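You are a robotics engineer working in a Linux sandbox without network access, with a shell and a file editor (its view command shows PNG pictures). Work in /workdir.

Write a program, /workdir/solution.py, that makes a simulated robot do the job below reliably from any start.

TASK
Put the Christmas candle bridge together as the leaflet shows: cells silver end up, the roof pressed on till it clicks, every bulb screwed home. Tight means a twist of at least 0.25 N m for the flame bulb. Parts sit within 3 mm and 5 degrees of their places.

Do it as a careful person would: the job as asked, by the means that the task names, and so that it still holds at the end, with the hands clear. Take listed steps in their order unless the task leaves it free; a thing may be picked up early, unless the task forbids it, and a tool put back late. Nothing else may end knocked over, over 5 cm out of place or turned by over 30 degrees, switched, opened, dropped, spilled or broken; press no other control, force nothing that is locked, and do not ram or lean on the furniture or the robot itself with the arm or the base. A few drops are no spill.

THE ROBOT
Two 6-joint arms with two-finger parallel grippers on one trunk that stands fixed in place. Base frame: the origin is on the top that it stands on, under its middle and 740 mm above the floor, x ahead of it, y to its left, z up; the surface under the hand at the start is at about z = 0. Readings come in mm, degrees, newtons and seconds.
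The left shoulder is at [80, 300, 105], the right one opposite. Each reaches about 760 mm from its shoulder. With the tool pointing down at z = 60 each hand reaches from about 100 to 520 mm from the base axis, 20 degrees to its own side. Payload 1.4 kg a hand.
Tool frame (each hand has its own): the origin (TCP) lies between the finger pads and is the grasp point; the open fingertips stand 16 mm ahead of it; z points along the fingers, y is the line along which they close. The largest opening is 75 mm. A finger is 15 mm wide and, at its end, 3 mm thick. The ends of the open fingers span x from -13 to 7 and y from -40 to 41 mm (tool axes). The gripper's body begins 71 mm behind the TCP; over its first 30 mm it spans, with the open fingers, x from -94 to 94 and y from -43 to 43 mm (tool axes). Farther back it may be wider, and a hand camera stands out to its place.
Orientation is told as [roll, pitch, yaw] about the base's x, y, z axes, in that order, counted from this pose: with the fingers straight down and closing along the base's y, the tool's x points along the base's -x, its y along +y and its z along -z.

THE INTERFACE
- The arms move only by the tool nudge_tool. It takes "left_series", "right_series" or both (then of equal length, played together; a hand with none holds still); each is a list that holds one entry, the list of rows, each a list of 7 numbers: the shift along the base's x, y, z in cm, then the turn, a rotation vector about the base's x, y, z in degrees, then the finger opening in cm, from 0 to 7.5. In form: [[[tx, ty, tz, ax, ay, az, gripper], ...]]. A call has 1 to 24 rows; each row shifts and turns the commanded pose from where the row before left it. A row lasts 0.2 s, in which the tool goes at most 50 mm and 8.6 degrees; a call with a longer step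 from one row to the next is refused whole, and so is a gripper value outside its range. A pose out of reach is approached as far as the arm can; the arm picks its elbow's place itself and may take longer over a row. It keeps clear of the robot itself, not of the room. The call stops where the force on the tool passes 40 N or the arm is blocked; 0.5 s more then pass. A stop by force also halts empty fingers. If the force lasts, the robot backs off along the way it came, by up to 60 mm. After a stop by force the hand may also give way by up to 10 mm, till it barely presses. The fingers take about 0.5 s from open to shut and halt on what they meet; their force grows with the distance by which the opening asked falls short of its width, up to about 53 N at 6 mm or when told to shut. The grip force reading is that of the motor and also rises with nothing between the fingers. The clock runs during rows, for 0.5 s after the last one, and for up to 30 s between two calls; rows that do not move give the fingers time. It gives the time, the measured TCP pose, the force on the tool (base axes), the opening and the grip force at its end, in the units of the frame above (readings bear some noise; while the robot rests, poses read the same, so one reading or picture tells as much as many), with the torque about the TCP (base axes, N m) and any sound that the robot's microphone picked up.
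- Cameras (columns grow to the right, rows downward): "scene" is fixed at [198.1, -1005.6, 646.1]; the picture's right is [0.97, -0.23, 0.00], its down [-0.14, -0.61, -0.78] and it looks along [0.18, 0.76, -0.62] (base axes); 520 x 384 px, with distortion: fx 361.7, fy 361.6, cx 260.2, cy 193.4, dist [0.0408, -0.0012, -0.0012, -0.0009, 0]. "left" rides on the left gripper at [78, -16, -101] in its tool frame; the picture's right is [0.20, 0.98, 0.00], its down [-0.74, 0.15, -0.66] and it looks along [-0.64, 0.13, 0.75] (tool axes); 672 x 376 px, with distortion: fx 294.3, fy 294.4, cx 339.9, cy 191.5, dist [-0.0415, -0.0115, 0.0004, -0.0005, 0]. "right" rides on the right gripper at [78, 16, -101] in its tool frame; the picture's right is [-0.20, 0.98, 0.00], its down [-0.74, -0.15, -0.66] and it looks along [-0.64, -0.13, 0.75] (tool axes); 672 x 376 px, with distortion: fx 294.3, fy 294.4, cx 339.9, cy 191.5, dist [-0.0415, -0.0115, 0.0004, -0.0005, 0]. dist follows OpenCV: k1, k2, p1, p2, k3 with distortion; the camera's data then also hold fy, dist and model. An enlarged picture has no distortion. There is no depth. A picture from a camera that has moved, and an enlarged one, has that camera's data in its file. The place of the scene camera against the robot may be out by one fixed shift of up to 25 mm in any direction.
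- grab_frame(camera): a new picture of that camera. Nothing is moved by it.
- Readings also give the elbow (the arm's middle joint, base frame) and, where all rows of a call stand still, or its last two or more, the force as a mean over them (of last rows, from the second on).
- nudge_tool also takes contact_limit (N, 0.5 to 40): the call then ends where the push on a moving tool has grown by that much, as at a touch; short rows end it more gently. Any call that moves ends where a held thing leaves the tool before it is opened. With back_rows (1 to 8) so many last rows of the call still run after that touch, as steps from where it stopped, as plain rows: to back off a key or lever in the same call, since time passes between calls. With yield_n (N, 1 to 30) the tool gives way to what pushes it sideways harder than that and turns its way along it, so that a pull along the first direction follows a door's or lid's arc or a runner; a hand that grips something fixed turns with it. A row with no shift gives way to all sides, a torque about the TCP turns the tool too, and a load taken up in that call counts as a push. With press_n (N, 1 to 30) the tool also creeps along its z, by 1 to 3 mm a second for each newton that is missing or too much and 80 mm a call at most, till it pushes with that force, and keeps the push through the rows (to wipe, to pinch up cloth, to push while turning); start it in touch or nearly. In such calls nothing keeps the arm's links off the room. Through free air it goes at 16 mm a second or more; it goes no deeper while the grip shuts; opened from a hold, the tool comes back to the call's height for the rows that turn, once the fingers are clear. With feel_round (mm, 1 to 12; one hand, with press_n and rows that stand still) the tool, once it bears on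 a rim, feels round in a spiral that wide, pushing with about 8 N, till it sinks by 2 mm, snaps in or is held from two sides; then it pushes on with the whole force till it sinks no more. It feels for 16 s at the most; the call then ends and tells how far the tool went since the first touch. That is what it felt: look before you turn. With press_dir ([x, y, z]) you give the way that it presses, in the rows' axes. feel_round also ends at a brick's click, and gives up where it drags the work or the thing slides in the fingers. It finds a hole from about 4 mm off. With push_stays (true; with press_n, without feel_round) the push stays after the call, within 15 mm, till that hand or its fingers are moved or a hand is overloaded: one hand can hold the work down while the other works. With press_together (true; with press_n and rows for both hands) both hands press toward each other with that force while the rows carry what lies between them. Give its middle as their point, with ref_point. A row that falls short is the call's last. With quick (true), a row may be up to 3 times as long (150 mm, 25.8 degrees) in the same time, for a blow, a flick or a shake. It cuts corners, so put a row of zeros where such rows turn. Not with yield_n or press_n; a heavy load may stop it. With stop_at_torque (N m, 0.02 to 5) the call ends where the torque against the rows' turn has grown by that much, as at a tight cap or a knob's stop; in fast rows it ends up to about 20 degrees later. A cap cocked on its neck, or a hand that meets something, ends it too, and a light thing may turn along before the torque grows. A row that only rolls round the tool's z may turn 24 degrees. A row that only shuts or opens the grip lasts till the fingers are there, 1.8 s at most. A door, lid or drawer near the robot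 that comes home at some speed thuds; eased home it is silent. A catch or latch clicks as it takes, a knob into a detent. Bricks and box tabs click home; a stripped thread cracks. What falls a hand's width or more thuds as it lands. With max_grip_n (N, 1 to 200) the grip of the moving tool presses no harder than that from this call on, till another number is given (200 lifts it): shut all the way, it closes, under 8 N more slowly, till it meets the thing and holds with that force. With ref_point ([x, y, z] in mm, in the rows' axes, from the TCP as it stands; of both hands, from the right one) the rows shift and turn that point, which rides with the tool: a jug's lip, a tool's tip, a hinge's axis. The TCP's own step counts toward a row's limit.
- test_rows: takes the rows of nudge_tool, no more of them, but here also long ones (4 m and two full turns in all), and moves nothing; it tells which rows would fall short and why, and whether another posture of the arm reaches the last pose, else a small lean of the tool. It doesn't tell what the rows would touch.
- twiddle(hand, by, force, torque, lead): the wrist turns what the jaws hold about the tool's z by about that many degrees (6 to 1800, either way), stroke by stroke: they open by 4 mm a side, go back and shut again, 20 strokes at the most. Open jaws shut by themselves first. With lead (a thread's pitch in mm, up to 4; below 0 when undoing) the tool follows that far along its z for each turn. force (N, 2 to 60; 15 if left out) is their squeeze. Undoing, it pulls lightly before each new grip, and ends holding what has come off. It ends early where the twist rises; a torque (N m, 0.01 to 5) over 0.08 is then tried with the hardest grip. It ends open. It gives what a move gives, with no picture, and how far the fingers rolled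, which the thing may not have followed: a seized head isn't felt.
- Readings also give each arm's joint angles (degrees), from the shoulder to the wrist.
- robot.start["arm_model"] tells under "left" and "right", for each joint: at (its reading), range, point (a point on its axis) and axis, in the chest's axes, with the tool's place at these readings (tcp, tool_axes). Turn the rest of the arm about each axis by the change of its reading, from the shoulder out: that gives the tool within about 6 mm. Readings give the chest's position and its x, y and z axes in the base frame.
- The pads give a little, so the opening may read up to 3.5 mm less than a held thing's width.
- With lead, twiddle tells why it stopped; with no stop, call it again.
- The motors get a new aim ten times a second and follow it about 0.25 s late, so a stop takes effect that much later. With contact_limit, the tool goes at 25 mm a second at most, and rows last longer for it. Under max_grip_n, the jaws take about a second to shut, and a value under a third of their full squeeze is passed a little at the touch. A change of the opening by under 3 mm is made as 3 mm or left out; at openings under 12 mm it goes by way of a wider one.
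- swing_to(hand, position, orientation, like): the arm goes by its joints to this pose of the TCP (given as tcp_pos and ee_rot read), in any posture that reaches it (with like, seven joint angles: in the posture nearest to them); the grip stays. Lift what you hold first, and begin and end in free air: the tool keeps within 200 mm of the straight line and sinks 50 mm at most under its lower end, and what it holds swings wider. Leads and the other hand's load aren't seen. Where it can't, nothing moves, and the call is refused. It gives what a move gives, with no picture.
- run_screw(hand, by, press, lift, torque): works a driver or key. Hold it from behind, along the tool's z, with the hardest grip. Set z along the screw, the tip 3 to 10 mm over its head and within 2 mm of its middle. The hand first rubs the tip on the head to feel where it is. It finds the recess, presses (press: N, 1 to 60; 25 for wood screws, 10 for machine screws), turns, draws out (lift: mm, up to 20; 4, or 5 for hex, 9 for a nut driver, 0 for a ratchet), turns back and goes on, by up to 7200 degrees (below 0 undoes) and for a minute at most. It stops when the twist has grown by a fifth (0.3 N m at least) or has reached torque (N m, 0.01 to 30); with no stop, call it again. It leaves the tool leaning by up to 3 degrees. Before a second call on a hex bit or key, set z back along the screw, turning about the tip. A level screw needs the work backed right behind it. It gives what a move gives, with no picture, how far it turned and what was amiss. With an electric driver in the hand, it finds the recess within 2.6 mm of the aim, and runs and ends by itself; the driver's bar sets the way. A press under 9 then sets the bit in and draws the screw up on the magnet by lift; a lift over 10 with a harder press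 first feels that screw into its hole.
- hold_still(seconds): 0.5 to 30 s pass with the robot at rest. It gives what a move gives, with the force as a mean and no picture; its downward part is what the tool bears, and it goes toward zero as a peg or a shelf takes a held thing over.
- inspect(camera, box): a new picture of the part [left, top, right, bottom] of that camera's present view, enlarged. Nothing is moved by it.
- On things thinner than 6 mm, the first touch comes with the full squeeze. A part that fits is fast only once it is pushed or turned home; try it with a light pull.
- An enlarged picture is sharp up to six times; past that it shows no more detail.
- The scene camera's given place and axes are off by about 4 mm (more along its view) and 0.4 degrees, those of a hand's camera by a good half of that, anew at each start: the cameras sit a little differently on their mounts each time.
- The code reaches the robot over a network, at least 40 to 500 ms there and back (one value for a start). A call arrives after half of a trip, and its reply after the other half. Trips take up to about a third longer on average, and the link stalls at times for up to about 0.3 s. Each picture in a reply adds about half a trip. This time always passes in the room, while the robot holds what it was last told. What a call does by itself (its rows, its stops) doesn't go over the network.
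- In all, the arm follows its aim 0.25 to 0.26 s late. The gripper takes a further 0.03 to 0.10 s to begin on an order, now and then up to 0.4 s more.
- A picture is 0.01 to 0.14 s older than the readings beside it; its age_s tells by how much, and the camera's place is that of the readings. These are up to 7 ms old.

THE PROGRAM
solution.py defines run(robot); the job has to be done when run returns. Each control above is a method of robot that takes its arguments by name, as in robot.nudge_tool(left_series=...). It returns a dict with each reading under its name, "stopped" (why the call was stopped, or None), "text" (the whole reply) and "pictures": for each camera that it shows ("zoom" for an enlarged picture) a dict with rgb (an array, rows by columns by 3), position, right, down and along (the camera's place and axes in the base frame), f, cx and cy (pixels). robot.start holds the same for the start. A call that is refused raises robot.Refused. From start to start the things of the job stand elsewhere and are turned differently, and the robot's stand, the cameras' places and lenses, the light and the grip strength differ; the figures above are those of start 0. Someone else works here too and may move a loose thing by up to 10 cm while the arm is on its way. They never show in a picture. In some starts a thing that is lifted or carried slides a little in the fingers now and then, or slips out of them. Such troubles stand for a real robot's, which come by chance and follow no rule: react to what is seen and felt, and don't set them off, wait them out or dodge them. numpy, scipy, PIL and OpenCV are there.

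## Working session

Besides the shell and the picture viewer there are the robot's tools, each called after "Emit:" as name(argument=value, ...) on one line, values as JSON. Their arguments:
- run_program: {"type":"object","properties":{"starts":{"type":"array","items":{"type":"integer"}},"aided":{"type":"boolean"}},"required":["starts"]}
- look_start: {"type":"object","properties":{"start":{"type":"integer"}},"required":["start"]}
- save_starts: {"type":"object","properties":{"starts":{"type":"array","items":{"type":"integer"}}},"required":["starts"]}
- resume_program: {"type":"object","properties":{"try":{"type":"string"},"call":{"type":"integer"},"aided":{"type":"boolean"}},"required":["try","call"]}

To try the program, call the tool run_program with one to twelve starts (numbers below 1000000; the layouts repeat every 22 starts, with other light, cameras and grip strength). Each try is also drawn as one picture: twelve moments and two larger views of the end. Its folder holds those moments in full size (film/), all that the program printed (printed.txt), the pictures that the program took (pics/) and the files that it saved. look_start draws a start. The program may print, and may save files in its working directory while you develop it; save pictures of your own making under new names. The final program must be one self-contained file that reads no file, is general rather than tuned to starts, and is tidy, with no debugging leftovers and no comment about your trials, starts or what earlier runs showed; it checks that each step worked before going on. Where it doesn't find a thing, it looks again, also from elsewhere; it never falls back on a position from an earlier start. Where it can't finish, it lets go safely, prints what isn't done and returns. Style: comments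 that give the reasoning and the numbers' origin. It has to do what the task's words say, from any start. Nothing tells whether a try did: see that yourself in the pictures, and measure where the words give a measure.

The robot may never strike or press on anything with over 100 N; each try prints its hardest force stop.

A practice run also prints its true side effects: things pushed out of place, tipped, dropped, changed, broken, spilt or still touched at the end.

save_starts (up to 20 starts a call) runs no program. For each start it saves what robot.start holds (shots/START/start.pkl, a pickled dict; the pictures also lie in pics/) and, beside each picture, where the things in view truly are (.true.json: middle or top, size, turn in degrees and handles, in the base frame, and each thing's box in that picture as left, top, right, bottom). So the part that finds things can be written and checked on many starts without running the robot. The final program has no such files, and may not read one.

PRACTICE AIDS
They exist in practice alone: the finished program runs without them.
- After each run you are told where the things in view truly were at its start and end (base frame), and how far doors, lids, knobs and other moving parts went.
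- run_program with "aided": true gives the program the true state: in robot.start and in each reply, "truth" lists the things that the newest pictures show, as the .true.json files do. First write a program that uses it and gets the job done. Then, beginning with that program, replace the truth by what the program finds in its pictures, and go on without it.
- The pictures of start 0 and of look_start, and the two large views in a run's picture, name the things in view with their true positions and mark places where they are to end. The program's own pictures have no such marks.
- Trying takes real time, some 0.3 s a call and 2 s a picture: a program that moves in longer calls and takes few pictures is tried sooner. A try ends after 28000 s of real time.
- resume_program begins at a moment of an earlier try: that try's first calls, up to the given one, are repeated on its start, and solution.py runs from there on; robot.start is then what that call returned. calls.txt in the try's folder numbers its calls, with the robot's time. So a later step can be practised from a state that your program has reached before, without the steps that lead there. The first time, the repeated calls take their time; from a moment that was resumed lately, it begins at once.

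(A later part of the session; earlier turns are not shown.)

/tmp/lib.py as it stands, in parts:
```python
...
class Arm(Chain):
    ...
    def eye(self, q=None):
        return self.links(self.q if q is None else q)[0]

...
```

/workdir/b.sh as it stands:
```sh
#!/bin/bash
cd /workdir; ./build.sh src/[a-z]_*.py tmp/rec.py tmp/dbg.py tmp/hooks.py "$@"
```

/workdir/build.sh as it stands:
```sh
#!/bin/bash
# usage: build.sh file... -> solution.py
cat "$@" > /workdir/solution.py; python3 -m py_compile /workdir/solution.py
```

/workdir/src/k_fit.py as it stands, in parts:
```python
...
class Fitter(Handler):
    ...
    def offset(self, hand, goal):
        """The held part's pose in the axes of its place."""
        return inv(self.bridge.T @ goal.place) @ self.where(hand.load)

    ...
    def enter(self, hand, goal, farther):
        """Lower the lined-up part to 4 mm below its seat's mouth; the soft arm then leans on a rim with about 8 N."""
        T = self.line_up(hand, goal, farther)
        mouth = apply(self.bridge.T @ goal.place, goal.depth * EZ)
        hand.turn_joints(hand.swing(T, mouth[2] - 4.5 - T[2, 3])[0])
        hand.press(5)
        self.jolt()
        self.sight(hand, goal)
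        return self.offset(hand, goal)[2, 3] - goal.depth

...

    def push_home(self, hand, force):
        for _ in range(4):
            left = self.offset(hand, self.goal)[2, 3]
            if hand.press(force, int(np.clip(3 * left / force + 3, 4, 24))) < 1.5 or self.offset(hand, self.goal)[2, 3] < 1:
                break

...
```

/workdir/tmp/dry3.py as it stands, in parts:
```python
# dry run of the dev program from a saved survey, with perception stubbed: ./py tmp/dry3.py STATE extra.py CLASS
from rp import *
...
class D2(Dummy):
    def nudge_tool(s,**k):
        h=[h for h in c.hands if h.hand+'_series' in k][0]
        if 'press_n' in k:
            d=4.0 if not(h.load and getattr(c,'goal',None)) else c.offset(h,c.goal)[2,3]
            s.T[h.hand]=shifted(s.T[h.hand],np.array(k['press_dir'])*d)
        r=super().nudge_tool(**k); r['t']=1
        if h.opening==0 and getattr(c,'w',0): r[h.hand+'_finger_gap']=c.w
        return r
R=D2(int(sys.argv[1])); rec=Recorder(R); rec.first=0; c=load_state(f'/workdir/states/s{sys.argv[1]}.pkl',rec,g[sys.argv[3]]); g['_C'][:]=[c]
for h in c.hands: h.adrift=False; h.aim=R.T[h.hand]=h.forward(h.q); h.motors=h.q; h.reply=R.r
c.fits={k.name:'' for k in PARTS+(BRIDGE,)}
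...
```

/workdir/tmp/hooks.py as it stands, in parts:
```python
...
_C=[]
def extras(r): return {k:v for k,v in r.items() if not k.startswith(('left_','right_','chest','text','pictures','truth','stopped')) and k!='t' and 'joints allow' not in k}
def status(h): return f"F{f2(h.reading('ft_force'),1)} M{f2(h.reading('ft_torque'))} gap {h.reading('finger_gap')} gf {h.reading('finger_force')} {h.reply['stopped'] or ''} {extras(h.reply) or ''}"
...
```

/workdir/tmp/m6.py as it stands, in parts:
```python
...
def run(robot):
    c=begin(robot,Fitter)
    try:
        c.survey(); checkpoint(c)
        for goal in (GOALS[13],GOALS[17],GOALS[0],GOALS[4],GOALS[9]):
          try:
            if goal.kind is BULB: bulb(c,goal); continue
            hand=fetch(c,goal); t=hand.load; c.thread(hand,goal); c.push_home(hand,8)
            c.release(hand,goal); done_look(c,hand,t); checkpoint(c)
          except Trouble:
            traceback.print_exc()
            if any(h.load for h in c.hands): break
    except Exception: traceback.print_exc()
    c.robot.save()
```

```bash
cd /workdir && python3 - <<'E'
p='src/k_fit.py'; s=open(p).read()
s=s.replace("def push_home(self, hand, force):","def push_home(self, hand, goal, force):").replace("self.offset(hand, self.goal)","self.offset(hand, goal)")
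open(p,'w').write(s)
p='tmp/m6.py'; s=open(p).read(); s=s.replace("c.push_home(hand,8)","c.push_home(hand,goal,8)"); open(p,'w').write(s)
p='tmp/dry3.py'; s=open(p).read()
s=s.replace("h.adrift=False;","h.adrift=False; h.note_picture=lambda p:None; h.mount=np.eye(4);").replace("d=4.0 if not(h.load and getattr(c,'goal',None)) else c.offset(h,c.goal)[2,3]","d=0.5 if not(h.load and getattr(c,'goal',None)) else min(c.offset(h,c.goal)[2,3],len(k[h.hand+'_series'][0])*k['press_n']/3)")
open(p,'w').write(s)
E
./b.sh tmp/m6.py; ./py tmp/dry3.py 0 tmp/m6.py Fitter; cut -c1-170 /tmp/dry/dev.txt | grep -v twist | head -70
```

```text
211 calls 3.845210552215576
[0] bulb 1 cost 0.2
[0] take bulb right [311.0, -433.0, 10.0] tilt 90 lean 70 w 20.6
[1]   !! left None F[-2.0, -1.2, -0.9] M[-0.01, 0.01, 0.01] gap 75.0 gf 0.1  {'arm_model': {'left': {'at': [0.22, 24.84, 0.0, 72.83, 81.94, 89.52, 0.77], 'range': [[-148.
[2]   !! left None F[-2.0, -1.2, -0.9] M[-0.01, 0.01, 0.01] gap 75.0 gf 0.1  {'arm_model': {'left': {'at': [0.22, 24.84, 0.0, 72.83, 81.94, 89.52, 0.77], 'range': [[-148.
[3]   !! right None F[-0.1, 0.5, -0.5] M[0.04, 0.0, -0.02] gap 32.600000000000016 gf 0.0  {'arm_model': {'left': {'at': [0.22, 24.84, 0.0, 72.83, 81.94, 89.52, 0.77], 'ra
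[4]   !! right None F[-0.1, 0.5, -0.5] M[0.04, 0.0, -0.02] gap 32.600000000000016 gf 0.0  {'arm_model': {'left': {'at': [0.22, 24.84, 0.0, 72.83, 81.94, 89.52, 0.77], 'ra
[5]   !! right None F[-0.1, 0.5, -0.5] M[0.04, 0.0, -0.02] gap 32.600000000000016 gf 0.0  {'arm_model': {'left': {'at': [0.22, 24.84, 0.0, 72.83, 81.94, 89.52, 0.77], 'ra
[6]   !! right None F[-0.1, 0.5, -0.5] M[0.04, 0.0, -0.02] gap 20.6 gf 0.0  {'arm_model': {'left': {'at': [0.22, 24.84, 0.0, 72.83, 81.94, 89.52, 0.77], 'range': [[-148.0
[7]   !! right None F[-0.1, 0.5, -0.5] M[0.04, 0.0, -0.02] gap 20.6 gf 0.0  {'arm_model': {'left': {'at': [0.22, 24.84, 0.0, 72.83, 81.94, 89.52, 0.77], 'range': [[-148.0
[8]   taken [0.7, 0.0, 0.0, 0.0, 0.4, 0.0]  F[-0.1, 0.5, -0.5] M[0.04, 0.0, -0.02] gap 20.6 gf 0.0  {'arm_model': {'left': {'at': [0.22, 24.84, 0.0, 72.83, 81.94, 89.52, 
[9]   !! right None F[-0.1, 0.5, -0.5] M[0.04, 0.0, -0.02] gap 20.6 gf 0.0  {'arm_model': {'left': {'at': [0.22, 24.84, 0.0, 72.83, 81.94, 89.52, 0.77], 'range': [[-148.0
[10]   sight [0.3, 0.6, 27.5] tilt [-0.6, 0.3]  
[10] lean 70
[11]   !! right None F[-0.1, 0.5, -0.5] M[0.04, 0.0, -0.02] gap 20.6 gf 0.0  {'arm_model': {'left': {'at': [0.22, 24.84, 0.0, 72.83, 81.94, 89.52, 0.77], 'range': [[-148.
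[12]   sight [0.2, 0.5, 2.5] tilt [-0.7, 0.3]  
[13]   !! right None F[-0.1, 0.5, -0.5] M[0.04, 0.0, -0.02] gap 20.6 gf 0.0  {'arm_model': {'left': {'at': [0.22, 24.84, 0.0, 72.83, 81.94, 89.52, 0.77], 'range': [[-148.
[14]   sight [-0.0, -0.0, 3.5] tilt [-0.9, 0.4]  
[15]   !! right None F[-0.1, 0.5, -0.5] M[0.04, 0.0, -0.02] gap 20.6 gf 0.0  {'arm_model': {'left': {'at': [0.22, 24.84, 0.0, 72.83, 81.94, 89.52, 0.77], 'range': [[-148.
[15]   swing [0.0, 0.0, -4.5] tilt [0.4, -0.3] F[-0.1, 0.5, -0.5] M[0.04, 0.0, -0.02] gap 20.6 gf 0.0  {'arm_model': {'left': {'at': [0.22, 24.84, 0.0, 72.83, 81.94, 89.5
[16]   !! right None F[-0.1, 0.5, -0.5] M[0.04, 0.0, -0.02] gap 20.6 gf 0.0  {'arm_model': {'left': {'at': [0.22, 24.84, 0.0, 72.83, 81.94, 89.52, 0.77], 'range': [[-148.
[16]   press 5  4.5 [0.0, -0.1, -9.0] tilt [0.4, -0.3] F[-0.1, 0.5, -0.5] M[0.04, 0.0, -0.02] gap 20.6 gf 0.0  {'arm_model': {'left': {'at': [0.22, 24.84, 0.0, 72.83, 81.
[17]   sight [0.0, -0.1, -9.0] tilt [0.4, -0.3]  
[18]   !! right None F[-0.1, 0.5, -0.5] M[0.04, 0.0, -0.02] gap 20.6 gf 0.0  {'arm_model': {'left': {'at': [0.22, 24.84, 0.0, 72.83, 81.94, 89.52, 0.77], 'range': [[-148.
[18]   press 5 (8,) 0.0 [0.0, -0.1, -9.0] tilt [0.4, -0.3] F[-0.1, 0.5, -0.5] M[0.04, 0.0, -0.02] gap 20.6 gf 0.0  {'arm_model': {'left': {'at': [0.22, 24.84, 0.0, 72.83,
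[19]   sight [0.0, -0.1, -9.0] tilt [0.4, -0.3]  
[20]   !! right None F[-0.1, 0.5, -0.5] M[0.04, 0.0, -0.02] gap 28.6 gf 0.0  {'arm_model': {'left': {'at': [0.22, 24.84, 0.0, 72.83, 81.94, 89.52, 0.77], 'range': [[-148.
[21]   !! right None F[-0.1, 0.5, -0.5] M[0.04, 0.0, -0.02] gap 28.6 gf 0.0  {'arm_model': {'left': {'at': [0.22, 24.84, 0.0, 72.83, 81.94, 89.52, 0.77], 'range': [[-148.
[22]   bulb 0 68 [-1.9, 2.9, 2.0] [-1.2, -1.9]
[22] left [(0, 35), (0, 35), (0, 35), (0, 35), (0, 35), (0, 35), (0, 35), (0, 35), (0, 35), (0, 35)]
[22] right [(9, 21), (23, 22), (21, 23), (19, 24), (19, 24), (18, 25), (17, 25), (15, 27), (15, 27), (15, 27)]
[22] screw right lean 5 n 13
[23]   !! right None F[-0.1, 0.5, -0.5] M[0.04, 0.0, -0.02] gap 30.0 gf 0.0  {'arm_model': {'left': {'at': [0.22, 24.84, 0.0, 72.83, 81.94, 89.52, 0.77], 'range': [[-148.
[24]   bulb 9 42 [-0.2, 0.7, 0.6] [1.2, -3.3]
[25]   !! right None F[-0.1, 0.5, -0.5] M[0.04, 0.0, -0.02] gap 30.0 gf 0.0  {'arm_model': {'left': {'at': [0.22, 24.84, 0.0, 72.83, 81.94, 89.52, 0.77], 'range': [[-148.
[26]   !! right None F[-0.1, 0.5, -0.5] M[0.04, 0.0, -0.02] gap 30.0 gf 0.0  {'arm_model': {'left': {'at': [0.22, 24.84, 0.0, 72.83, 81.94, 89.52, 0.77], 'range': [[-148.
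[27]   !! right None F[-0.1, 0.5, -0.5] M[0.04, 0.0, -0.02] gap 30.0 gf 0.0  {'arm_model': {'left': {'at': [0.22, 24.84, 0.0, 72.83, 81.94, 89.52, 0.77], 'range': [[-148.
[28]   !! right None F[-0.1, 0.5, -0.5] M[0.04, 0.0, -0.02] gap 20.6 gf 0.0  {'arm_model': {'left': {'at': [0.22, 24.84, 0.0, 72.83, 81.94, 89.52, 0.77], 'range': [[-148.
[28]  stroke 0 F[-0.1, 0.5, -0.5] M[0.04, 0.0, -0.02] gap 20.6 gf 0.0  {'arm_model': {'left': {'at': [0.22, 24.84, 0.0, 72.83, 81.94, 89.52, 0.77], 'range': [[-148.0, 173
[29]   !! right None F[-0.1, 0.5, -0.5] M[0.04, 0.0, -0.02] gap 20.6 gf 0.0  {'arm_model': {'left': {'at': [0.22, 24.84, 0.0, 72.83, 81.94, 89.52, 0.77], 'range': [[-148.
[30]   !! right None F[-0.1, 0.5, -0.5] M[0.04, 0.0, -0.02] gap 20.6 gf 0.0  {'arm_model': {'left': {'at': [0.22, 24.84, 0.0, 72.83, 81.94, 89.52, 0.77], 'range': [[-148.
[31]   !! right None F[-0.1, 0.5, -0.5] M[0.04, 0.0, -0.02] gap 20.6 gf 0.0  {'arm_model': {'left': {'at': [0.22, 24.84, 0.0, 72.83, 81.94, 89.52, 0.77], 'range': [[-148.
[32]   !! right None F[-0.1, 0.5, -0.5] M[0.04, 0.0, -0.02] gap 30.0 gf 0.0  {'arm_model': {'left': {'at': [0.22, 24.84, 0.0, 72.83, 81.94, 89.52, 0.77], 'range': [[-148.
[33]   bulb 0 43 [-0.2, 0.7, 0.6] [1.2, -3.3]
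[34]   !! right None F[-0.1, 0.5, -0.5] M[0.04, 0.0, -0.02] gap 30.0 gf 0.0  {'arm_model': {'left': {'at': [0.22, 24.84, 0.0, 72.83, 81.94, 89.52, 0.77], 'range': [[-148.
[35]   !! right None F[-0.1, 0.5, -0.5] M[0.04, 0.0, -0.02] gap 30.0 gf 0.0  {'arm_model': {'left': {'at': [0.22, 24.84, 0.0, 72.83, 81.94, 89.52, 0.77], 'range': [[-148.
[36]   !! right None F[-0.1, 0.5, -0.5] M[0.04, 0.0, -0.02] gap 30.0 gf 0.0  {'arm_model': {'left': {'at': [0.22, 24.84, 0.0, 72.83, 81.94, 89.52, 0.77], 'range': [[-148.
[37]   !! right None F[-0.1, 0.5, -0.5] M[0.04, 0.0, -0.02] gap 20.6 gf 0.0  {'arm_model': {'left': {'at': [0.22, 24.84, 0.0, 72.83, 81.94, 89.52, 0.77], 'range': [[-148.
[37]  stroke 1 F[-0.1, 0.5, -0.5] M[0.04, 0.0, -0.02] gap 20.6 gf 0.0  {'arm_model': {'left': {'at': [0.22, 24.84, 0.0, 72.83, 81.94, 89.52, 0.77], 'range': [[-148.0, 173
[38]   !! right None F[-0.1, 0.5, -0.5] M[0.04, 0.0, -0.02] gap 20.6 gf 0.0  {'arm_model': {'left': {'at': [0.22, 24.84, 0.0, 72.83, 81.94, 89.52, 0.77], 'range': [[-148.
[39]   !! right None F[-0.1, 0.5, -0.5] M[0.04, 0.0, -0.02] gap 20.6 gf 0.0  {'arm_model': {'left': {'at': [0.22, 24.84, 0.0, 72.83, 81.94, 89.52, 0.77], 'range': [[-148.
[40]   !! right None F[-0.1, 0.5, -0.5] M[0.04, 0.0, -0.02] gap 20.6 gf 0.0  {'arm_model': {'left': {'at': [0.22, 24.84, 0.0, 72.83, 81.94, 89.52, 0.77], 'range': [[-148.
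[41]   !! right None F[-0.1, 0.5, -0.5] M[0.04, 0.0, -0.02] gap 30.0 gf 0.0  {'arm_model': {'left': {'at': [0.22, 24.84, 0.0, 72.83, 81.94, 89.52, 0.77], 'range': [[-148.
[42]   bulb 0 47 [-0.2, 0.7, 0.6] [1.2, -3.3]
[43]   !! right None F[-0.1, 0.5, -0.5] M[0.04, 0.0, -0.02] gap 30.0 gf 0.0  {'arm_model': {'left': {'at': [0.22, 24.84, 0.0, 72.83, 81.94, 89.52, 0.77], 'range': [[-148.
[44]   !! right None F[-0.1, 0.5, -0.5] M[0.04, 0.0, -0.02] gap 30.0 gf 0.0  {'arm_model': {'left': {'at': [0.22, 24.84, 0.0, 72.83, 81.94, 89.52, 0.77], 'range': [[-148.
[45]   !! right None F[-0.1, 0.5, -0.5] M[0.04, 0.0, -0.02] gap 20.6 gf 0.0  {'arm_model': {'left': {'at': [0.22, 24.84, 0.0, 72.83, 81.94, 89.52, 0.77], 'range': [[-148.
[45]  stroke 2 F[-0.1, 0.5, -0.5] M[0.04, 0.0, -0.02] gap 20.6 gf 0.0  {'arm_model': {'left': {'at': [0.22, 24.84, 0.0, 72.83, 81.94, 89.52, 0.77], 'range': [[-148.0, 173
[46]   !! right None F[-0.1, 0.5, -0.5] M[0.04, 0.0, -0.02] gap 20.6 gf 0.0  {'arm_model': {'left': {'at': [0.22, 24.84, 0.0, 72.83, 81.94, 89.52, 0.77], 'range': [[-148.
[47]   !! right None F[-0.1, 0.5, -0.5] M[0.04, 0.0, -0.02] gap 20.6 gf 0.0  {'arm_model': {'left': {'at': [0.22, 24.84, 0.0, 72.83, 81.94, 89.52, 0.77], 'range': [[-148.
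[48]   !! right None F[-0.1, 0.5, -0.5] M[0.04, 0.0, -0.02] gap 20.6 gf 0.0  {'arm_model': {'left': {'at': [0.22, 24.84, 0.0, 72.83, 81.94, 89.52, 0.77], 'range': [[-148.
[49]   !! right None F[-0.1, 0.5, -0.5] M[0.04, 0.0, -0.02] gap 30.0 gf 0.0  {'arm_model': {'left': {'at': [0.22, 24.84, 0.0, 72.83, 81.94, 89.52, 0.77], 'range': [[-148.
[50]   bulb 0 44 [-0.2, 0.7, 0.6] [1.2, -3.3]
[51]   !! right None F[-0.1, 0.5, -0.5] M[0.04, 0.0, -0.02] gap 30.0 gf 0.0  {'arm_model': {'left': {'at': [0.22, 24.84, 0.0, 72.83, 81.94, 89.52, 0.77], 'range': [[-148.
[52]   !! right None F[-0.1, 0.5, -0.5] M[0.04, 0.0, -0.02] gap 30.0 gf 0.0  {'arm_model': {'left': {'at': [0.22, 24.84, 0.0, 72.83, 81.94, 89.52, 0.77], 'range': [[-148.
[53]   !! right None F[-0.1, 0.5, -0.5] M[0.04, 0.0, -0.02] gap 20.6 gf 0.0  {'arm_model': {'left': {'at': [0.22, 24.84, 0.0, 72.83, 81.94, 89.52, 0.77], 'range': [[-148.
[53]  stroke 3 F[-0.1, 0.5, -0.5] M[0.04, 0.0, -0.02] gap 20.6 gf 0.0  {'arm_model': {'left': {'at': [0.22, 24.84, 0.0, 72.83, 81.94, 89.52, 0.77], 'range': [[-148.0, 173
[54]   !! right None F[-0.1, 0.5, -0.5] M[0.04, 0.0, -0.02] gap 20.6 gf 0.0  {'arm_model': {'left': {'at': [0.22, 24.84, 0.0, 72.83, 81.94, 89.52, 0.77], 'range': [[-148.
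[55]   !! right None F[-0.1, 0.5, -0.5] M[0.04, 0.0, -0.02] gap 20.6 gf 0.0  {'arm_model': {'left': {'at': [0.22, 24.84, 0.0, 72.83, 81.94, 89.52, 0.77], 'range': [[-148.
[56]   !! right None F[-0.1, 0.5, -0.5] M[0.04, 0.0, -0.02] gap 20.6 gf 0.0  {'arm_model': {'left': {'at': [0.22, 24.84, 0.0, 72.83, 81.94, 89.52, 0.77], 'range': [[-148.
[57]   !! right None F[-0.1, 0.5, -0.5] M[0.04, 0.0, -0.02] gap 30.0 gf 0.0  {'arm_model': {'left': {'at': [0.22, 24.84, 0.0, 72.83, 81.94, 89.52, 0.77], 'range': [[-148.
```

```bash
cd /workdir && sed -i "s/'truth','stopped'))/'truth','stopped','arm_model'))/" tmp/hooks.py && ./b.sh tmp/m6.py
```

```text
(no output)
```

Emit:
run_program(starts=[0,5,6], aided=true)

```text
start 0: the program ran to its end; ended at 487 s after 297 calls; force stops 0; side effects: none; picture: runs/024_start0/film.png
truly, at the start (base frame, mm): drip dish middle [259.0, 197.0, 6.0], turned 6.0 degrees; candle sleeve middle [231.0, 22.0, 31.0], turned -140.0 degrees; drip dish middle [602.0, 72.0, 6.0], turned -150.0 degrees; candle sleeve middle [349.0, 116.0, 31.0], turned 28.0 degrees; drip dish middle [277.0, 119.0, 6.0], turned -6.0 degrees; candle sleeve middle [289.0, 69.0, 31.0], turned 10.0 degrees; drip dish middle [178.0, -178.0, 6.0], turned 67.0 degrees; candle sleeve middle [210.0, 101.0, 31.0], turned 149.0 degrees; drip dish middle [484.0, -174.0, 6.0], turned -148.0 degrees; candle sleeve middle [218.0, -77.0, 31.0], turned -45.0 degrees; green cell middle [472.0, -322.0, 25.0], turned 45.0 degrees; green cell middle [200.0, -475.0, 25.0], turned -53.0 degrees; flame bulb middle [349.0, -586.0, 10.0], turned 82.0 degrees; flame bulb middle [312.0, -457.0, 10.0], turned -82.0 degrees; flame bulb middle [171.0, -389.0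, 10.0], turned -153.0 degrees; flame bulb middle [220.0, -535.0, 10.0], turned -28.0 degrees
truly, at the end (base frame, mm): drip dish middle [259.0, 197.0, 6.0], turned 6.0 degrees; candle sleeve middle [231.0, 22.0, 31.0], turned -140.0 degrees; drip dish middle [602.0, 72.0, 6.0], turned -150.0 degrees; candle sleeve middle [349.0, 116.0, 31.0], turned 28.0 degrees; drip dish middle [277.0, 119.0, 6.0], turned -6.0 degrees; candle sleeve middle [289.0, 69.0, 31.0], turned 10.0 degrees; drip dish middle [412.0, -63.0, 46.0], turned 144.0 degrees; candle sleeve middle [411.0, -63.0, 74.0], turned 88.0 degrees; drip dish middle [484.0, -174.0, 6.0], turned -148.0 degrees; candle sleeve middle [218.0, -77.0, 31.0], turned -45.0 degrees; green cell middle [472.0, -322.0, 25.0], turned 45.0 degrees; green cell middle [343.0, -285.0, 25.0], turned 179.0 degrees; flame bulb middle [349.0, -586.0, 10.0], turned 82.0 degrees; flame bulb middle [408.0, -352.0, 124.0], turned -47.0 degrees; flame bulb middle [171.0, -389.0, 10.0], turned -153.0 degrees; flame bulb middle [410.0, -208.0, 176.0], turned -113.0 degrees
Traceback (most recent call last):
  File "solution.py", line 2194, in run
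    if goal.kind is BULB: bulb(c,goal); continue
                          ~~~~^^^^^^^^
  File "solution.py", line 2175, in bulb
    T0=pose(T[:3,3],rot(EZ*yaw_of(T))); c.go(hand,hand.solve(shifted(start(T),25*EZ))); c.look(hand); T=bulb_fit(c,hand,t,T)
                                        ~~~~^^^^^^^^^^^^^^^^^^^^^^^^^^^^^^^^^^^^^^^^^^
  File "solution.py", line 1424, in go
    raise Trouble(f"the {hand.hand} arm was stopped on its way: {stop}")
<run_path>.Trouble: the right arm was stopped on its way: out of reach

start 5: the program ran to its end; ended at 674 s after 372 calls; force stops 0; side effects: none; picture: runs/024_start5/film.png
truly, at the start (base frame, mm): drip dish middle [299.0, 280.0, 6.0], turned -161.0 degrees; candle sleeve middle [565.0, 71.0, 31.0], turned -169.0 degrees; drip dish middle [76.0, 112.0, 6.0], turned -167.0 degrees; drip dish middle [465.0, 284.0, 6.0], turned -132.0 degrees; candle sleeve middle [375.0, 37.0, 43.0], turned -52.0 degrees; drip dish middle [570.0, 40.0, 6.0], turned -117.0 degrees; candle sleeve middle [375.0, 316.0, 31.0], turned 56.0 degrees; drip dish middle [223.0, 56.0, 6.0], turned -65.0 degrees; candle sleeve middle [229.0, 114.0, 31.0], turned 30.0 degrees; green cell middle [128.0, -111.0, 25.0], turned -48.0 degrees; green cell middle [246.0, -271.0, 25.0], turned -98.0 degrees; flame bulb middle [182.0, -379.0, 10.0], turned 45.0 degrees; flame bulb middle [377.0, -682.0, 10.0], turned -23.0 degrees; flame bulb middle [388.0, -741.0, 10.0], turned -162.0 degrees; flame bulb middle [319.0, -449.0, 10.0], turned 155.0 degrees; flame bulb middle [458.0, -700.0, 10.0], turned -51.0 degrees
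truly, at the end (base frame, mm): drip dish middle [299.0, 280.0, 6.0], turned -161.0 degrees; candle sleeve middle [565.0, 71.0, 31.0], turned -169.0 degrees; drip dish middle [76.0, 112.0, 6.0], turned -167.0 degrees; candle sleeve middle [281.0, -26.0, 31.0], turned -70.0 degrees; drip dish middle [465.0, 284.0, 6.0], turned -132.0 degrees; candle sleeve middle [412.0, -64.0, 74.0], turned -131.0 degrees; drip dish middle [570.0, 40.0, 6.0], turned -117.0 degrees; drip dish middle [413.0, -63.0, 46.0], turned -74.0 degrees; candle sleeve middle [229.0, 114.0, 31.0], turned 30.0 degrees; green cell middle [128.0, -111.0, 25.0], turned -48.0 degrees; green cell middle [340.0, -222.0, 43.0], turned 12.0 degrees; flame bulb middle [409.0, -351.0, 124.0], turned 35.0 degrees; flame bulb middle [377.0, -682.0, 10.0], turned -23.0 degrees; flame bulb middle [388.0, -741.0, 10.0], turned -162.0 degrees; flame bulb middle [411.0, -207.0, 172.0], turned 95.0 degrees; flame bulb middle [458.0, -700.0, 10.0], turned -51.0 degrees

start 6: the program ran to its end; ended at 545 s after 277 calls; force stops 0; side effects: none; picture: runs/024_start6/film.png
truly, at the start (base frame, mm): drip dish middle [213.0, 450.0, 6.0], turned -1.0 degrees; candle sleeve middle [221.0, 396.0, 31.0], turned -154.0 degrees; drip dish middle [173.0, 58.0, 6.0], turned -112.0 degrees; candle sleeve middle [465.0, 291.0, 31.0], turned 160.0 degrees; drip dish middle [539.0, 110.0, 6.0], turned -63.0 degrees; candle sleeve middle [476.0, 207.0, 31.0], turned 107.0 degrees; drip dish middle [318.0, 248.0, 6.0], turned 131.0 degrees; candle sleeve middle [209.0, -15.0, 31.0], turned -143.0 degrees; drip dish middle [213.0, 188.0, 6.0], turned 73.0 degrees; candle sleeve middle [217.0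, 302.0, 31.0], turned -135.0 degrees; green cell middle [201.0, -58.0, 25.0], turned 17.0 degrees; green cell middle [465.0, -294.0, 25.0], turned 86.0 degrees; flame bulb middle [356.0, -568.0, 10.0], turned -88.0 degrees; flame bulb middle [265.0, -462.0, 10.0], turned -151.0 degrees; flame bulb middle [461.0, -529.0, 10.0], turned 30.0 degrees; flame bulb middle [347.0, -416.0, 10.0], turned -125.0 degrees
truly, at the end (base frame, mm): drip dish middle [213.0, 450.0, 6.0], turned -1.0 degrees; candle sleeve middle [221.0, 396.0, 31.0], turned -154.0 degrees; drip dish middle [173.0, 58.0, 6.0], turned -112.0 degrees; candle sleeve middle [465.0, 291.0, 31.0], turned 160.0 degrees; drip dish middle [539.0, 110.0, 6.0], turned -63.0 degrees; candle sleeve middle [476.0, 207.0, 31.0], turned 107.0 degrees; drip dish middle [411.0, 94.0, 46.0], turned -18.0 degrees; candle sleeve middle [209.0, -15.0, 31.0], turned -143.0 degrees; drip dish middle [213.0, 188.0, 6.0], turned 73.0 degrees; candle sleeve middle [410.0, 94.0, 74.0], turned 99.0 degrees; green cell middle [203.0, -56.0, 7.0], turned -7.0 degrees; green cell middle [465.0, -294.0, 25.0], turned 86.0 degrees; flame bulb middle [410.0, -50.0, 176.0], turned 168.0 degrees; flame bulb middle [451.0, -243.0, 10.0], turned -172.0 degrees; flame bulb middle [461.0, -529.0, 10.0], turned 30.0 degrees; flame bulb middle [347.0, -416.0, 10.0], turned -125.0 degrees
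Traceback (most recent call last):
  File "solution.py", line 2194, in run
    if goal.kind is BULB: bulb(c,goal); continue
                          ~~~~^^^^^^^^
  File "solution.py", line 2175, in bulb
    T0=pose(T[:3,3],rot(EZ*yaw_of(T))); c.go(hand,hand.solve(shifted(start(T),25*EZ))); c.look(hand); T=bulb_fit(c,hand,t,T)
                                        ~~~~^^^^^^^^^^^^^^^^^^^^^^^^^^^^^^^^^^^^^^^^^^
  File "solution.py", line 1424, in go
    raise Trouble(f"the {hand.hand} arm was stopped on its way: {stop}")
<run_path>.Trouble: the right arm was stopped on its way: out of reach
Traceback (most recent call last):
  File "solution.py", line 2195, in run
    hand=fetch(c,goal); t=hand.load; c.thread(hand,goal); c.push_home(hand,goal,8)
  File "solution.py", line 2130, in fetch
    c.take(hand,t,hold,P,G); G=inv(t.grip)[None]
    ~~~~~~^^^^^^^^^^^^^^^^^
  File "solution.py", line 2085, in g
    r=f(self,*a,**k)
  File "solution.py", line 1883, in take
    raise Trouble(f"the fingers did not close on the {thing.kind.name}")
<run_path>.Trouble: the fingers did not close on the cell
```

```bash
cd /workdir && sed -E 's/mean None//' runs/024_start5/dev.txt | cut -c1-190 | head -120
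```

```text
[53] checkpoint 53 t 110.4 133.6 cpu 6
[53] bulb 1 cost 0.4
[53] take bulb right [160.0, -402.0, 10.0] tilt 90 lean 75 w 20.6
[61]   taken [-0.7, -0.0, -0.0, 0.0, -0.7, 0.1] 56/56 F[-0.5, -0.8, -0.6] M[0.02, 0.02, 0.03] gap 19.8 gf 16.5  
[64]   sight [0.7, -2.0, 25.9] tilt [0.4, -0.0] 34/34 235/236
[64] lean 74
[64] checkpoint 64 t 110.4 148.1 cpu 7
[66]   sight [-1.0, -0.1, 4.3] tilt [-0.5, -0.1] 51/52 207/209
[68]   sight [-0.4, 0.2, 3.7] tilt [-0.6, -0.2] 50/51 207/207
[69]   swing [-0.2, 0.3, -4.2] tilt [0.8, -1.1] F[0.0, -0.4, 0.5] M[0.04, -0.02, 0.01] gap 20.0 gf 17.0  
[70]   press 5  1.6 [1.0, 2.4, -5.6] tilt [0.0, -1.6] F[-6.2, -3.4, 7.8] M[0.01, 0.09, -0.03] gap 20.0 gf 17.2  
[71]   sight [0.4, 0.7, -4.6] tilt [-0.0, -1.0] 56/56 165/173
[72]   press 5 (8,) 0.0 [0.5, 0.8, -4.9] tilt [0.0, -1.0] F[-6.6, -2.6, 6.0] M[-0.01, 0.03, -0.02] gap 20.0 gf 17.3  
[73]   sight [0.5, 0.6, -4.6] tilt [-0.1, -0.8] 54/54 163/175
[76]   bulb 104 114 [-0.5, -0.2, 4.6] [-1.5, -1.4]
[76] checkpoint 76 t 110.4 161.7 cpu 7
[76] left [(0, 35), (0, 35), (0, 35), (0, 35), (0, 35), (0, 35), (0, 35), (0, 35), (0, 35), (0, 35)]
[76] right [(11, 33), (24, 20), (22, 21), (20, 22), (19, 22), (18, 23), (18, 23), (16, 25), (15, 25), (14, 26)]
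[76] screw right lean 5 n 13
[79]   bulb 90 90 [-1.0, -0.7, 4.9] [0.5, 0.3]
[82]  stroke 0 F[-1.5, 1.8, -0.5] M[-0.03, -0.01, -0.03] gap 19.7 gf 23.7  
[83]   twist 40.0 got [0.5, 0.5, -1.2, -0.3, -0.1, -38.8] z 132.6 F[-3.8, 0.3, 4.4] M[0.16, -0.05, 0.03] gap 19.7 gf 24.0   mean [-3.43, 0.49, 4.75]
[84]   twist 40.0 got [0.9, -0.1, -0.1, -0.2, 0.1, -39.9] z 132.5 F[-2.0, -0.4, 6.8] M[0.08, -0.09, 0.05] gap 19.7 gf 24.0   mean [1.45, -0.34, 8.71]
[85]   twist 40.0 got [0.4, -0.6, 0.4, -0.1, 0.5, -40.0] z 132.9 F[2.4, -0.4, 4.8] M[0.07, -0.36, 0.05] gap 19.8 gf 24.1   mean [2.02, -1.27, 4.11]
[87]   bulb 90 93 [-0.2, 1.0, 3.7] [0.5, -0.8]
[93]  stroke 1 F[-0.6, -0.9, 0.7] M[0.03, 0.01, 0.01] gap 19.7 gf 21.7  
[94]   twist 40.0 got [0.2, 0.5, -1.1, -0.1, -0.7, -38.7] z 131.2 F[-1.9, -0.4, 4.3] M[0.14, 0.11, 0.06] gap 19.7 gf 21.5   mean [-1.95, -0.11, 4.96]
[95]   twist 40.0 got [1.0, 0.0, 0.2, 0.1, 0.1, -40.1] z 131.4 F[-3.3, -0.2, 1.8] M[0.08, -0.17, 0.06] gap 19.7 gf 22.3   mean [-1.77, -0.1, 2.97]
[96]   twist 40.0 got [0.7, 0.1, 0.3, 0.1, -0.0, -39.9] z 131.8 F[2.4, -1.3, 4.7] M[-0.03, -0.21, 0.01] gap 19.7 gf 22.3   mean [2.78, -1.57, 4.38]
[98]   bulb 93 95 [-0.3, 0.9, 3.1] [0.6, -1.2]
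[101]  stroke 2 F[-5.3, -0.4, -1.1] M[0.03, -0.15, 0.0] gap 19.8 gf 23.5  
[102]   twist 40.0 got [0.3, 1.9, -1.5, -0.2, -0.8, -38.4] z 129.9 F[-2.7, -1.7, 5.0] M[0.14, -0.02, 0.05] gap 19.8 gf 23.6   mean [-3.24, -0.67, 4.74]
[103]   twist 40.0 got [0.5, -0.7, 0.6, -0.2, -0.3, -40.2] z 130.6 F[-4.7, -0.6, -0.1] M[0.12, -0.01, 0.07] gap 19.8 gf 23.5   mean [-0.47, -1.01, 3.77]
[104]   twist 40.0 got [0.6, -0.5, -0.1, 0.2, 0.2, -40.0] z 130.5 F[1.5, -1.3, 5.6] M[0.02, -0.24, 0.03] gap 19.8 gf 24.1   mean [2.02, -1.8, 4.06]
[106]   bulb 89 92 [-0.3, 1.1, 2.8] [0.4, -1.0]
[109]  stroke 3 F[4.2, -1.3, 1.8] M[0.0, 0.15, -0.03] gap 19.6 gf 22.2  
[110]   twist 40.0 got [0.7, 1.4, -1.8, -0.1, -1.1, -38.4] z 129.6 F[-2.1, -0.8, 5.7] M[0.2, 0.17, 0.11] gap 19.6 gf 22.3   mean [-1.78, -0.95, 5.54]
[111]   twist 40.0 got [0.2, -0.8, 0.1, 0.2, -0.1, -40.0] z 129.7 F[-1.8, -0.4, 5.3] M[0.01, -0.04, 0.05] gap 19.6 gf 22.0   mean [-0.06, -0.91, 6.27]
[112]   twist 40.0 got [0.4, -0.6, 0.6, 0.2, -0.2, -40.0] z 130.3 F[3.1, -2.1, 4.2] M[-0.07, -0.05, 0.05] gap 19.6 gf 21.5   mean [3.16, -1.9, 4.16]
[114]   bulb 90 93 [-0.3, 1.3, 2.5] [0.4, -1.1]
[120]  stroke 4 F[-0.5, 0.7, 1.6] M[-0.02, 0.02, 0.02] gap 19.8 gf 23.9  
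[121]   twist 40.0 got [0.8, 1.1, -0.4, -0.0, 0.1, -38.8] z 131.0 F[-1.9, 0.1, 2.6] M[0.12, -0.09, 0.05] gap 19.8 gf 22.9   mean [-3.7, -0.04, 3.03]
[122]   twist 40.0 got [0.6, -0.0, 0.3, -0.1, -0.3, -40.0] z 131.2 F[-1.4, -0.4, 1.0] M[0.05, -0.01, 0.05] gap 19.8 gf 24.1   mean [0.81, -0.55, 4.38]
[123]   twist 40.0 got [0.7, -0.5, -0.2, -0.0, 0.4, -39.8] z 131.0 F[1.3, -1.3, 4.5] M[0.02, -0.41, 0.03] gap 19.8 gf 23.5   mean [1.22, -1.03, 3.92]
[125]   bulb 93 94 [-0.3, 1.0, 1.4] [0.4, -1.2]
[127]  stroke 5 F[4.6, -0.2, 1.7] M[-0.01, 0.09, -0.05] gap 19.7 gf 23.1  
[128]   twist 40.0 got [1.2, 1.2, -1.2, 0.0, -1.2, -38.4] z 128.2 F[-1.7, -1.3, 4.3] M[0.22, 0.18, 0.04] gap 19.7 gf 23.4   mean [-1.54, -0.84, 4.52]
[129]   twist 40.0 got [-0.1, -2.3, 0.1, 0.5, -0.0, -40.2] z 128.2 F[-3.0, -1.0, -0.5] M[0.02, -0.02, 0.06] gap 19.7 gf 22.8   mean [1.54, -1.15, 6.06]
[130]   twist 40.0 got [-0.3, -0.8, 0.4, -0.0, -0.3, -40.3] z 128.7 F[3.4, -2.7, 5.8] M[-0.07, 0.12, 0.05] gap 19.7 gf 23.0   mean [3.71, -1.98, 4.76]
[132]   bulb 90 93 [-0.3, 1.1, 0.9] [0.4, -1.0]
[138]  stroke 6 F[-3.4, 0.9, 0.2] M[-0.08, -0.08, -0.01] gap 19.7 gf 22.9  
[139]   twist 40.0 got [0.6, 0.4, -0.8, -0.0, -0.6, -38.6] z 129.3 F[-3.0, -0.3, 5.9] M[0.22, 0.11, 0.04] gap 19.7 gf 22.7   mean [-2.31, -0.5, 4.69]
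[140]   twist 40.0 got [0.6, -0.6, 0.4, -0.1, -0.1, -40.1] z 129.8 F[-1.3, -0.3, 3.1] M[0.08, 0.02, 0.02] gap 19.7 gf 23.0   mean [1.31, -1.44, 7.5]
[141]   twist 40.0 got [-0.9, -1.2, 0.1, 0.2, 0.1, -40.0] z 129.9 F[-0.4, -1.5, 1.3] M[0.11, -0.06, 0.09] gap 19.7 gf 22.7   mean [0.74, -1.69, 3.12]
[143]   bulb 87 90 [-0.3, 1.1, 0.5] [0.4, -0.9]
[145]  stroke 7 F[3.7, -0.3, 1.1] M[-0.06, 0.02, 0.0] gap 19.8 gf 23.7  
[146]   twist 40.0 got [0.5, 1.5, -1.4, -0.1, -0.6, -38.4] z 128.0 F[-0.3, -1.8, 5.5] M[0.18, 0.11, 0.06] gap 19.8 gf 23.9   mean [-1.93, -0.41, 4.73]
[147]   twist 40.0 got [0.9, -1.5, -0.2, -0.2, -0.2, -38.8] z 127.9 F[3.0, -1.9, 9.9] M[0.05, 0.05, 0.25] gap 19.6 gf 22.4   mean [-0.9, -1.21, 3.95]
[148]   twist 40.0 got [-0.2, 0.5, 0.2, 0.3, -0.2, -39.5] z 128.1 F[3.8, -2.3, 4.6] M[0.09, -0.01, 0.36] gap 19.7 gf 23.3   mean [3.43, -2.02, 4.13]
[150]   bulb 89 91 [-0.4, 0.8, -0.1] [0.4, -1.3]
[154]  stroke 8 F[-0.1, -1.0, -0.3] M[-0.01, -0.02, -0.02] gap 19.7 gf 23.3  
[155]   !! right stopped in row 4 (right hand): the torque grew by the amount asked; the commanded pose is now the measured one F[2.2, 0.6, 4.8] M[0.0, 0.15, -0.17] gap 19.9 gf 23.6 stopped 
[155]   twist 40.0 got [0.7, 1.3, -0.5, -0.1, -0.5, -13.1] z 129.7 F[2.2, 0.6, 4.8] M[0.0, 0.15, -0.17] gap 19.9 gf 23.6 stopped in row 4 (right hand): the torque grew by the amount asked; t
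[157]   bulb 97 97 [-0.9, -0.4, -0.3] [1.3, 0.6]
[158] checkpoint 158 t 110.4 327.5 cpu 8
[158] bulb 3 cost 3.1
[158] take bulb right [339.0, -466.0, 10.0] tilt 90 lean -55 w 20.6
[166]   taken [-0.6, -0.8, 0.9, 0.2, 0.5, 1.6] 50/53 F[-0.7, -0.2, -1.8] M[0.03, -0.04, -0.05] gap 20.0 gf 17.7  
[166] lay [75.0, -102.0, 19.0] 5.045479874663935 3.103995665566412
[170]   press 3  4.6  F[0.5, -0.5, 4.8] M[-0.08, 0.03, 0.06] gap 19.9 gf 17.7  
[173] bulb 3 cost 0.1
[173] take bulb right [102.0, -85.0, 10.0] tilt 90 lean 60 w 20.6
[183]   taken [-0.4, -0.1, -1.0, 0.8, 0.0, 0.5] 72/74 F[-0.3, 0.0, -2.5] M[0.04, 0.01, -0.01] gap 20.0 gf 16.5  
[187]   sight [1.4, -1.3, 24.1] tilt [-1.0, -0.1] 48/48 194/203
[187] lean 59
[187] checkpoint 187 t 110.4 376.0 cpu 12
[189]   sight [-0.2, 1.4, 3.9] tilt [-1.1, -0.3] 62/62 117/119
[191]   sight [0.1, 1.6, 3.9] tilt [-1.3, -0.5] 63/63 116/117
[193]   sight [-1.1, 1.0, 2.3] tilt [-1.5, -0.6] 66/66 115/117
[195]   sight [-0.4, 0.2, 2.9] tilt [-1.5, -0.5] 64/64 113/114
[196]   swing [0.7, -0.3, -2.4] tilt [-0.6, -0.5] F[-1.0, -0.2, 0.6] M[0.01, 0.05, 0.03] gap 20.0 gf 17.6  
[197]   press 5  3.8 [-0.5, 2.5, -6.1] tilt [-0.6, -1.8] F[-1.1, -5.3, 8.1] M[-0.03, 0.11, 0.0] gap 20.0 gf 17.3  
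[198]   sight [1.0, 2.0, -4.8] tilt [-0.7, -1.4] 66/68 73/75
[199]   press 5 (8,) 0.1 [1.0, 2.3, -5.0] tilt [-0.6, -1.5] F[-3.9, -3.9, 6.6] M[0.08, 0.0, 0.0] gap 20.0 gf 17.6  
[200]   sight [1.0, 2.0, -4.7] tilt [-0.5, -1.2] 69/69 76/77
[203]   bulb 114 116 [0.6, 1.4, 4.0] [-0.8, -2.7]
[203] checkpoint 203 t 110.4 391.9 cpu 12
[203] left [(0, 35), (0, 35), (0, 35), (0, 35), (0, 35), (0, 35), (0, 35), (0, 35), (0, 35), (0, 35)]
[203] right [(0, 35), (0, 35), (5, 28), (11, 25), (13, 24), (14, 24), (15, 23), (15, 23), (15, 23), (15, 23)]
[203] screw right lean 20 n 13
[206]   bulb 103 103 [-0.1, 0.0, 2.9] [1.2, 1.5]
[210]  stroke 0 F[1.4, 0.2, 0.5] M[0.03, 0.01, -0.02] gap 19.8 gf 23.8  
[211]   twist 40.0 got [-1.7, 1.5, -0.6, -0.1, 0.0, -39.2] z 178.9 F[1.6, 0.5, 5.9] M[-0.01, -0.03, 0.02] gap 19.8 gf 23.8   mean [2.2, 0.28, 5.47]
[212]   twist 40.0 got [0.0, 2.2, -0.9, -0.4, 0.3, -39.8] z 178.0 F[-2.4, -1.1, 4.2] M[0.08, -0.09, 0.06] gap 19.8 gf 24.0   mean [-4.68, -1.35, 2.33]
[213]   twist 40.0 got [1.5, 1.4, -0.2, -0.2, -0.0, -40.2] z 177.9 F[1.0, 1.0, 10.9] M[0.0, 0.1, 0.03] gap 19.8 gf 24.0   mean [-2.6, -0.44, 7.08]
[215]   bulb 108 108 [-0.2, 0.5, 3.2] [1.6, -1.8]
[218]  stroke 1 F[-3.6, -0.2, 0.3] M[-0.07, -0.01, -0.08] gap 19.8 gf 22.4  
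[219]   twist 40.0 got [-2.5, 1.9, -0.4, 0.1, -0.2, -38.8] z 177.7 F[2.7, -0.9, 5.2] M[0.05, 0.03, 0.06] gap 19.8 gf 22.5   mean [2.6, -0.68, 4.98]
[220]   twist 40.0 got [-0.3, 2.5, -1.2, -0.1, -0.1, -39.9] z 176.5 F[0.1, -0.5, 12.3] M[0.0, 0.11, 0.03] gap 19.8 gf 22.2   mean [-2.63, -1.38, 6.74]
[221]   twist 40.0 got [2.0, 2.1, 0.2, -0.0, 0.0, -39.9] z 176.7 F[-3.8, -1.0, 4.5] M[0.0, 0.1, 0.04] gap 19.8 gf 22.3   mean [-3.76, -1.03, 5.24]
[223]   bulb 109 110 [-0.3, 0.5, 2.6] [1.9, -2.1]
[228]  stroke 2 F[-0.2, 0.3, -0.4] M[-0.01, 0.05, -0.01] gap 19.8 gf 22.7  
[229]   twist 40.0 got [-2.1, 1.8, -0.5, 0.2, -0.8, -39.3] z 178.0 F[-2.8, -2.0, -0.3] M[0.16, 0.1, 0.04] gap 19.9 gf 22.9   mean [1.24, -1.35, 3.27]
[230]   twist 40.0 got [-0.2, 2.0, -1.0, -0.1, -0.1, -39.7] z 177.0 F[0.9, -1.9, 8.6] M[0.1, 0.06, 0.05] gap 19.9 gf 23.3   mean [-1.09, -1.55, 6.56]
[231]   twist 40.0 got [1.9, 2.0, -0.3, 0.1, -0.2, -39.9] z 176.7 F[-1.7, -0.9, 4.1] M[0.04, 0.02, 0.03] gap 19.8 gf 23.4   mean [-3.06, -2.16, 4.67]
[233]   bulb 110 110 [-0.6, 0.9, 2.3] [1.8, -2.0]
[237]  stroke 3 F[4.3, 0.4, 2.6] M[-0.06, 0.23, 0.01] gap 19.8 gf 23.7  
[238]   twist 40.0 got [-1.3, 1.3, -0.8, 0.3, -0.2, -39.0] z 178.9 F[2.6, 0.1, 5.6] M[0.03, 0.03, 0.06] gap 19.8 gf 23.1   mean [2.96, -0.5, 5.39]
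[239]   twist 40.0 got [0.0, 1.8, -0.8, -0.0, -0.4, -40.0] z 178.1 F[-0.6, 0.0, 11.4] M[0.04, 0.14, 0.04] gap 19.8 gf 22.7   mean [-1.22, -1.21, 7.02]
[240]   twist 40.0 got [1.8, 1.4, 0.0, 0.1, -0.0, -40.0] z 178.1 F[-3.3, -1.3, 3.6] M[0.05, -0.14, 0.07] gap 19.8 gf 23.0   mean [-2.72, -2.09, 5.03]
[242]   bulb 110 110 [-0.5, 0.8, 1.6] [1.6, -1.8]
[248]  stroke 4 F[-3.3, -0.1, -0.8] M[-0.02, -0.01, 0.03] gap 19.8 gf 22.1  
[249]   twist 40.0 got [-2.1, 1.7, -0.8, 0.0, -0.4, -39.2] z 175.6 F[-4.2, -1.5, 0.9] M[0.07, -0.02, 0.06] gap 19.8 gf 23.0   mean [0.7, -1.47, 3.52]
[250]   twist 40.0 got [-0.2, 2.6, -1.3, 0.0, -0.6, -39.6] z 174.3 F[-3.8, -1.5, 6.0] M[0.02, 0.09, 0.08] gap 19.8 gf 22.3   mean [-2.96, -1.43, 6.41]
[251]   twist 40.0 got [1.7, 2.1, 0.2, 0.1, 0.1, -39.7] z 174.5 F[0.6, -0.3, 11.0] M[0.04, 0.1, 0.07] gap 19.8 gf 22.4   mean [-1.96, -1.19, 6.43]
[253]   bulb 110 110 [-0.6, 0.9, 1.1] [1.8, -2.0]
[257]  stroke 5 F[4.7, 0.6, 1.2] M[-0.04, 0.01, -0.04] gap 19.9 gf 23.8  
[258]   twist 40.0 got [-1.3, 2.0, -0.8, 0.1, -0.2, -39.0] z 177.4 F[2.6, -0.2, 4.9] M[0.05, 0.02, 0.07] gap 19.9 gf 23.6   mean [2.51, -0.56, 5.1]
[259]   twist 40.0 got [-0.3, 1.6, -1.0, 0.0, -0.3, -40.1] z 176.4 F[-4.8, -2.4, 6.1] M[0.09, 0.11, 0.06] gap 19.9 gf 23.6   mean [-3.72, -2.29, 5.38]
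[260]   twist 40.0 got [1.8, 2.0, -0.1, -0.4, 0.1, -40.1] z 176.3 F[-4.8, -1.9, 4.1] M[0.16, -0.09, 0.04] gap 19.9 gf 23.9   mean [-4.1, -2.42, 5.08]
```

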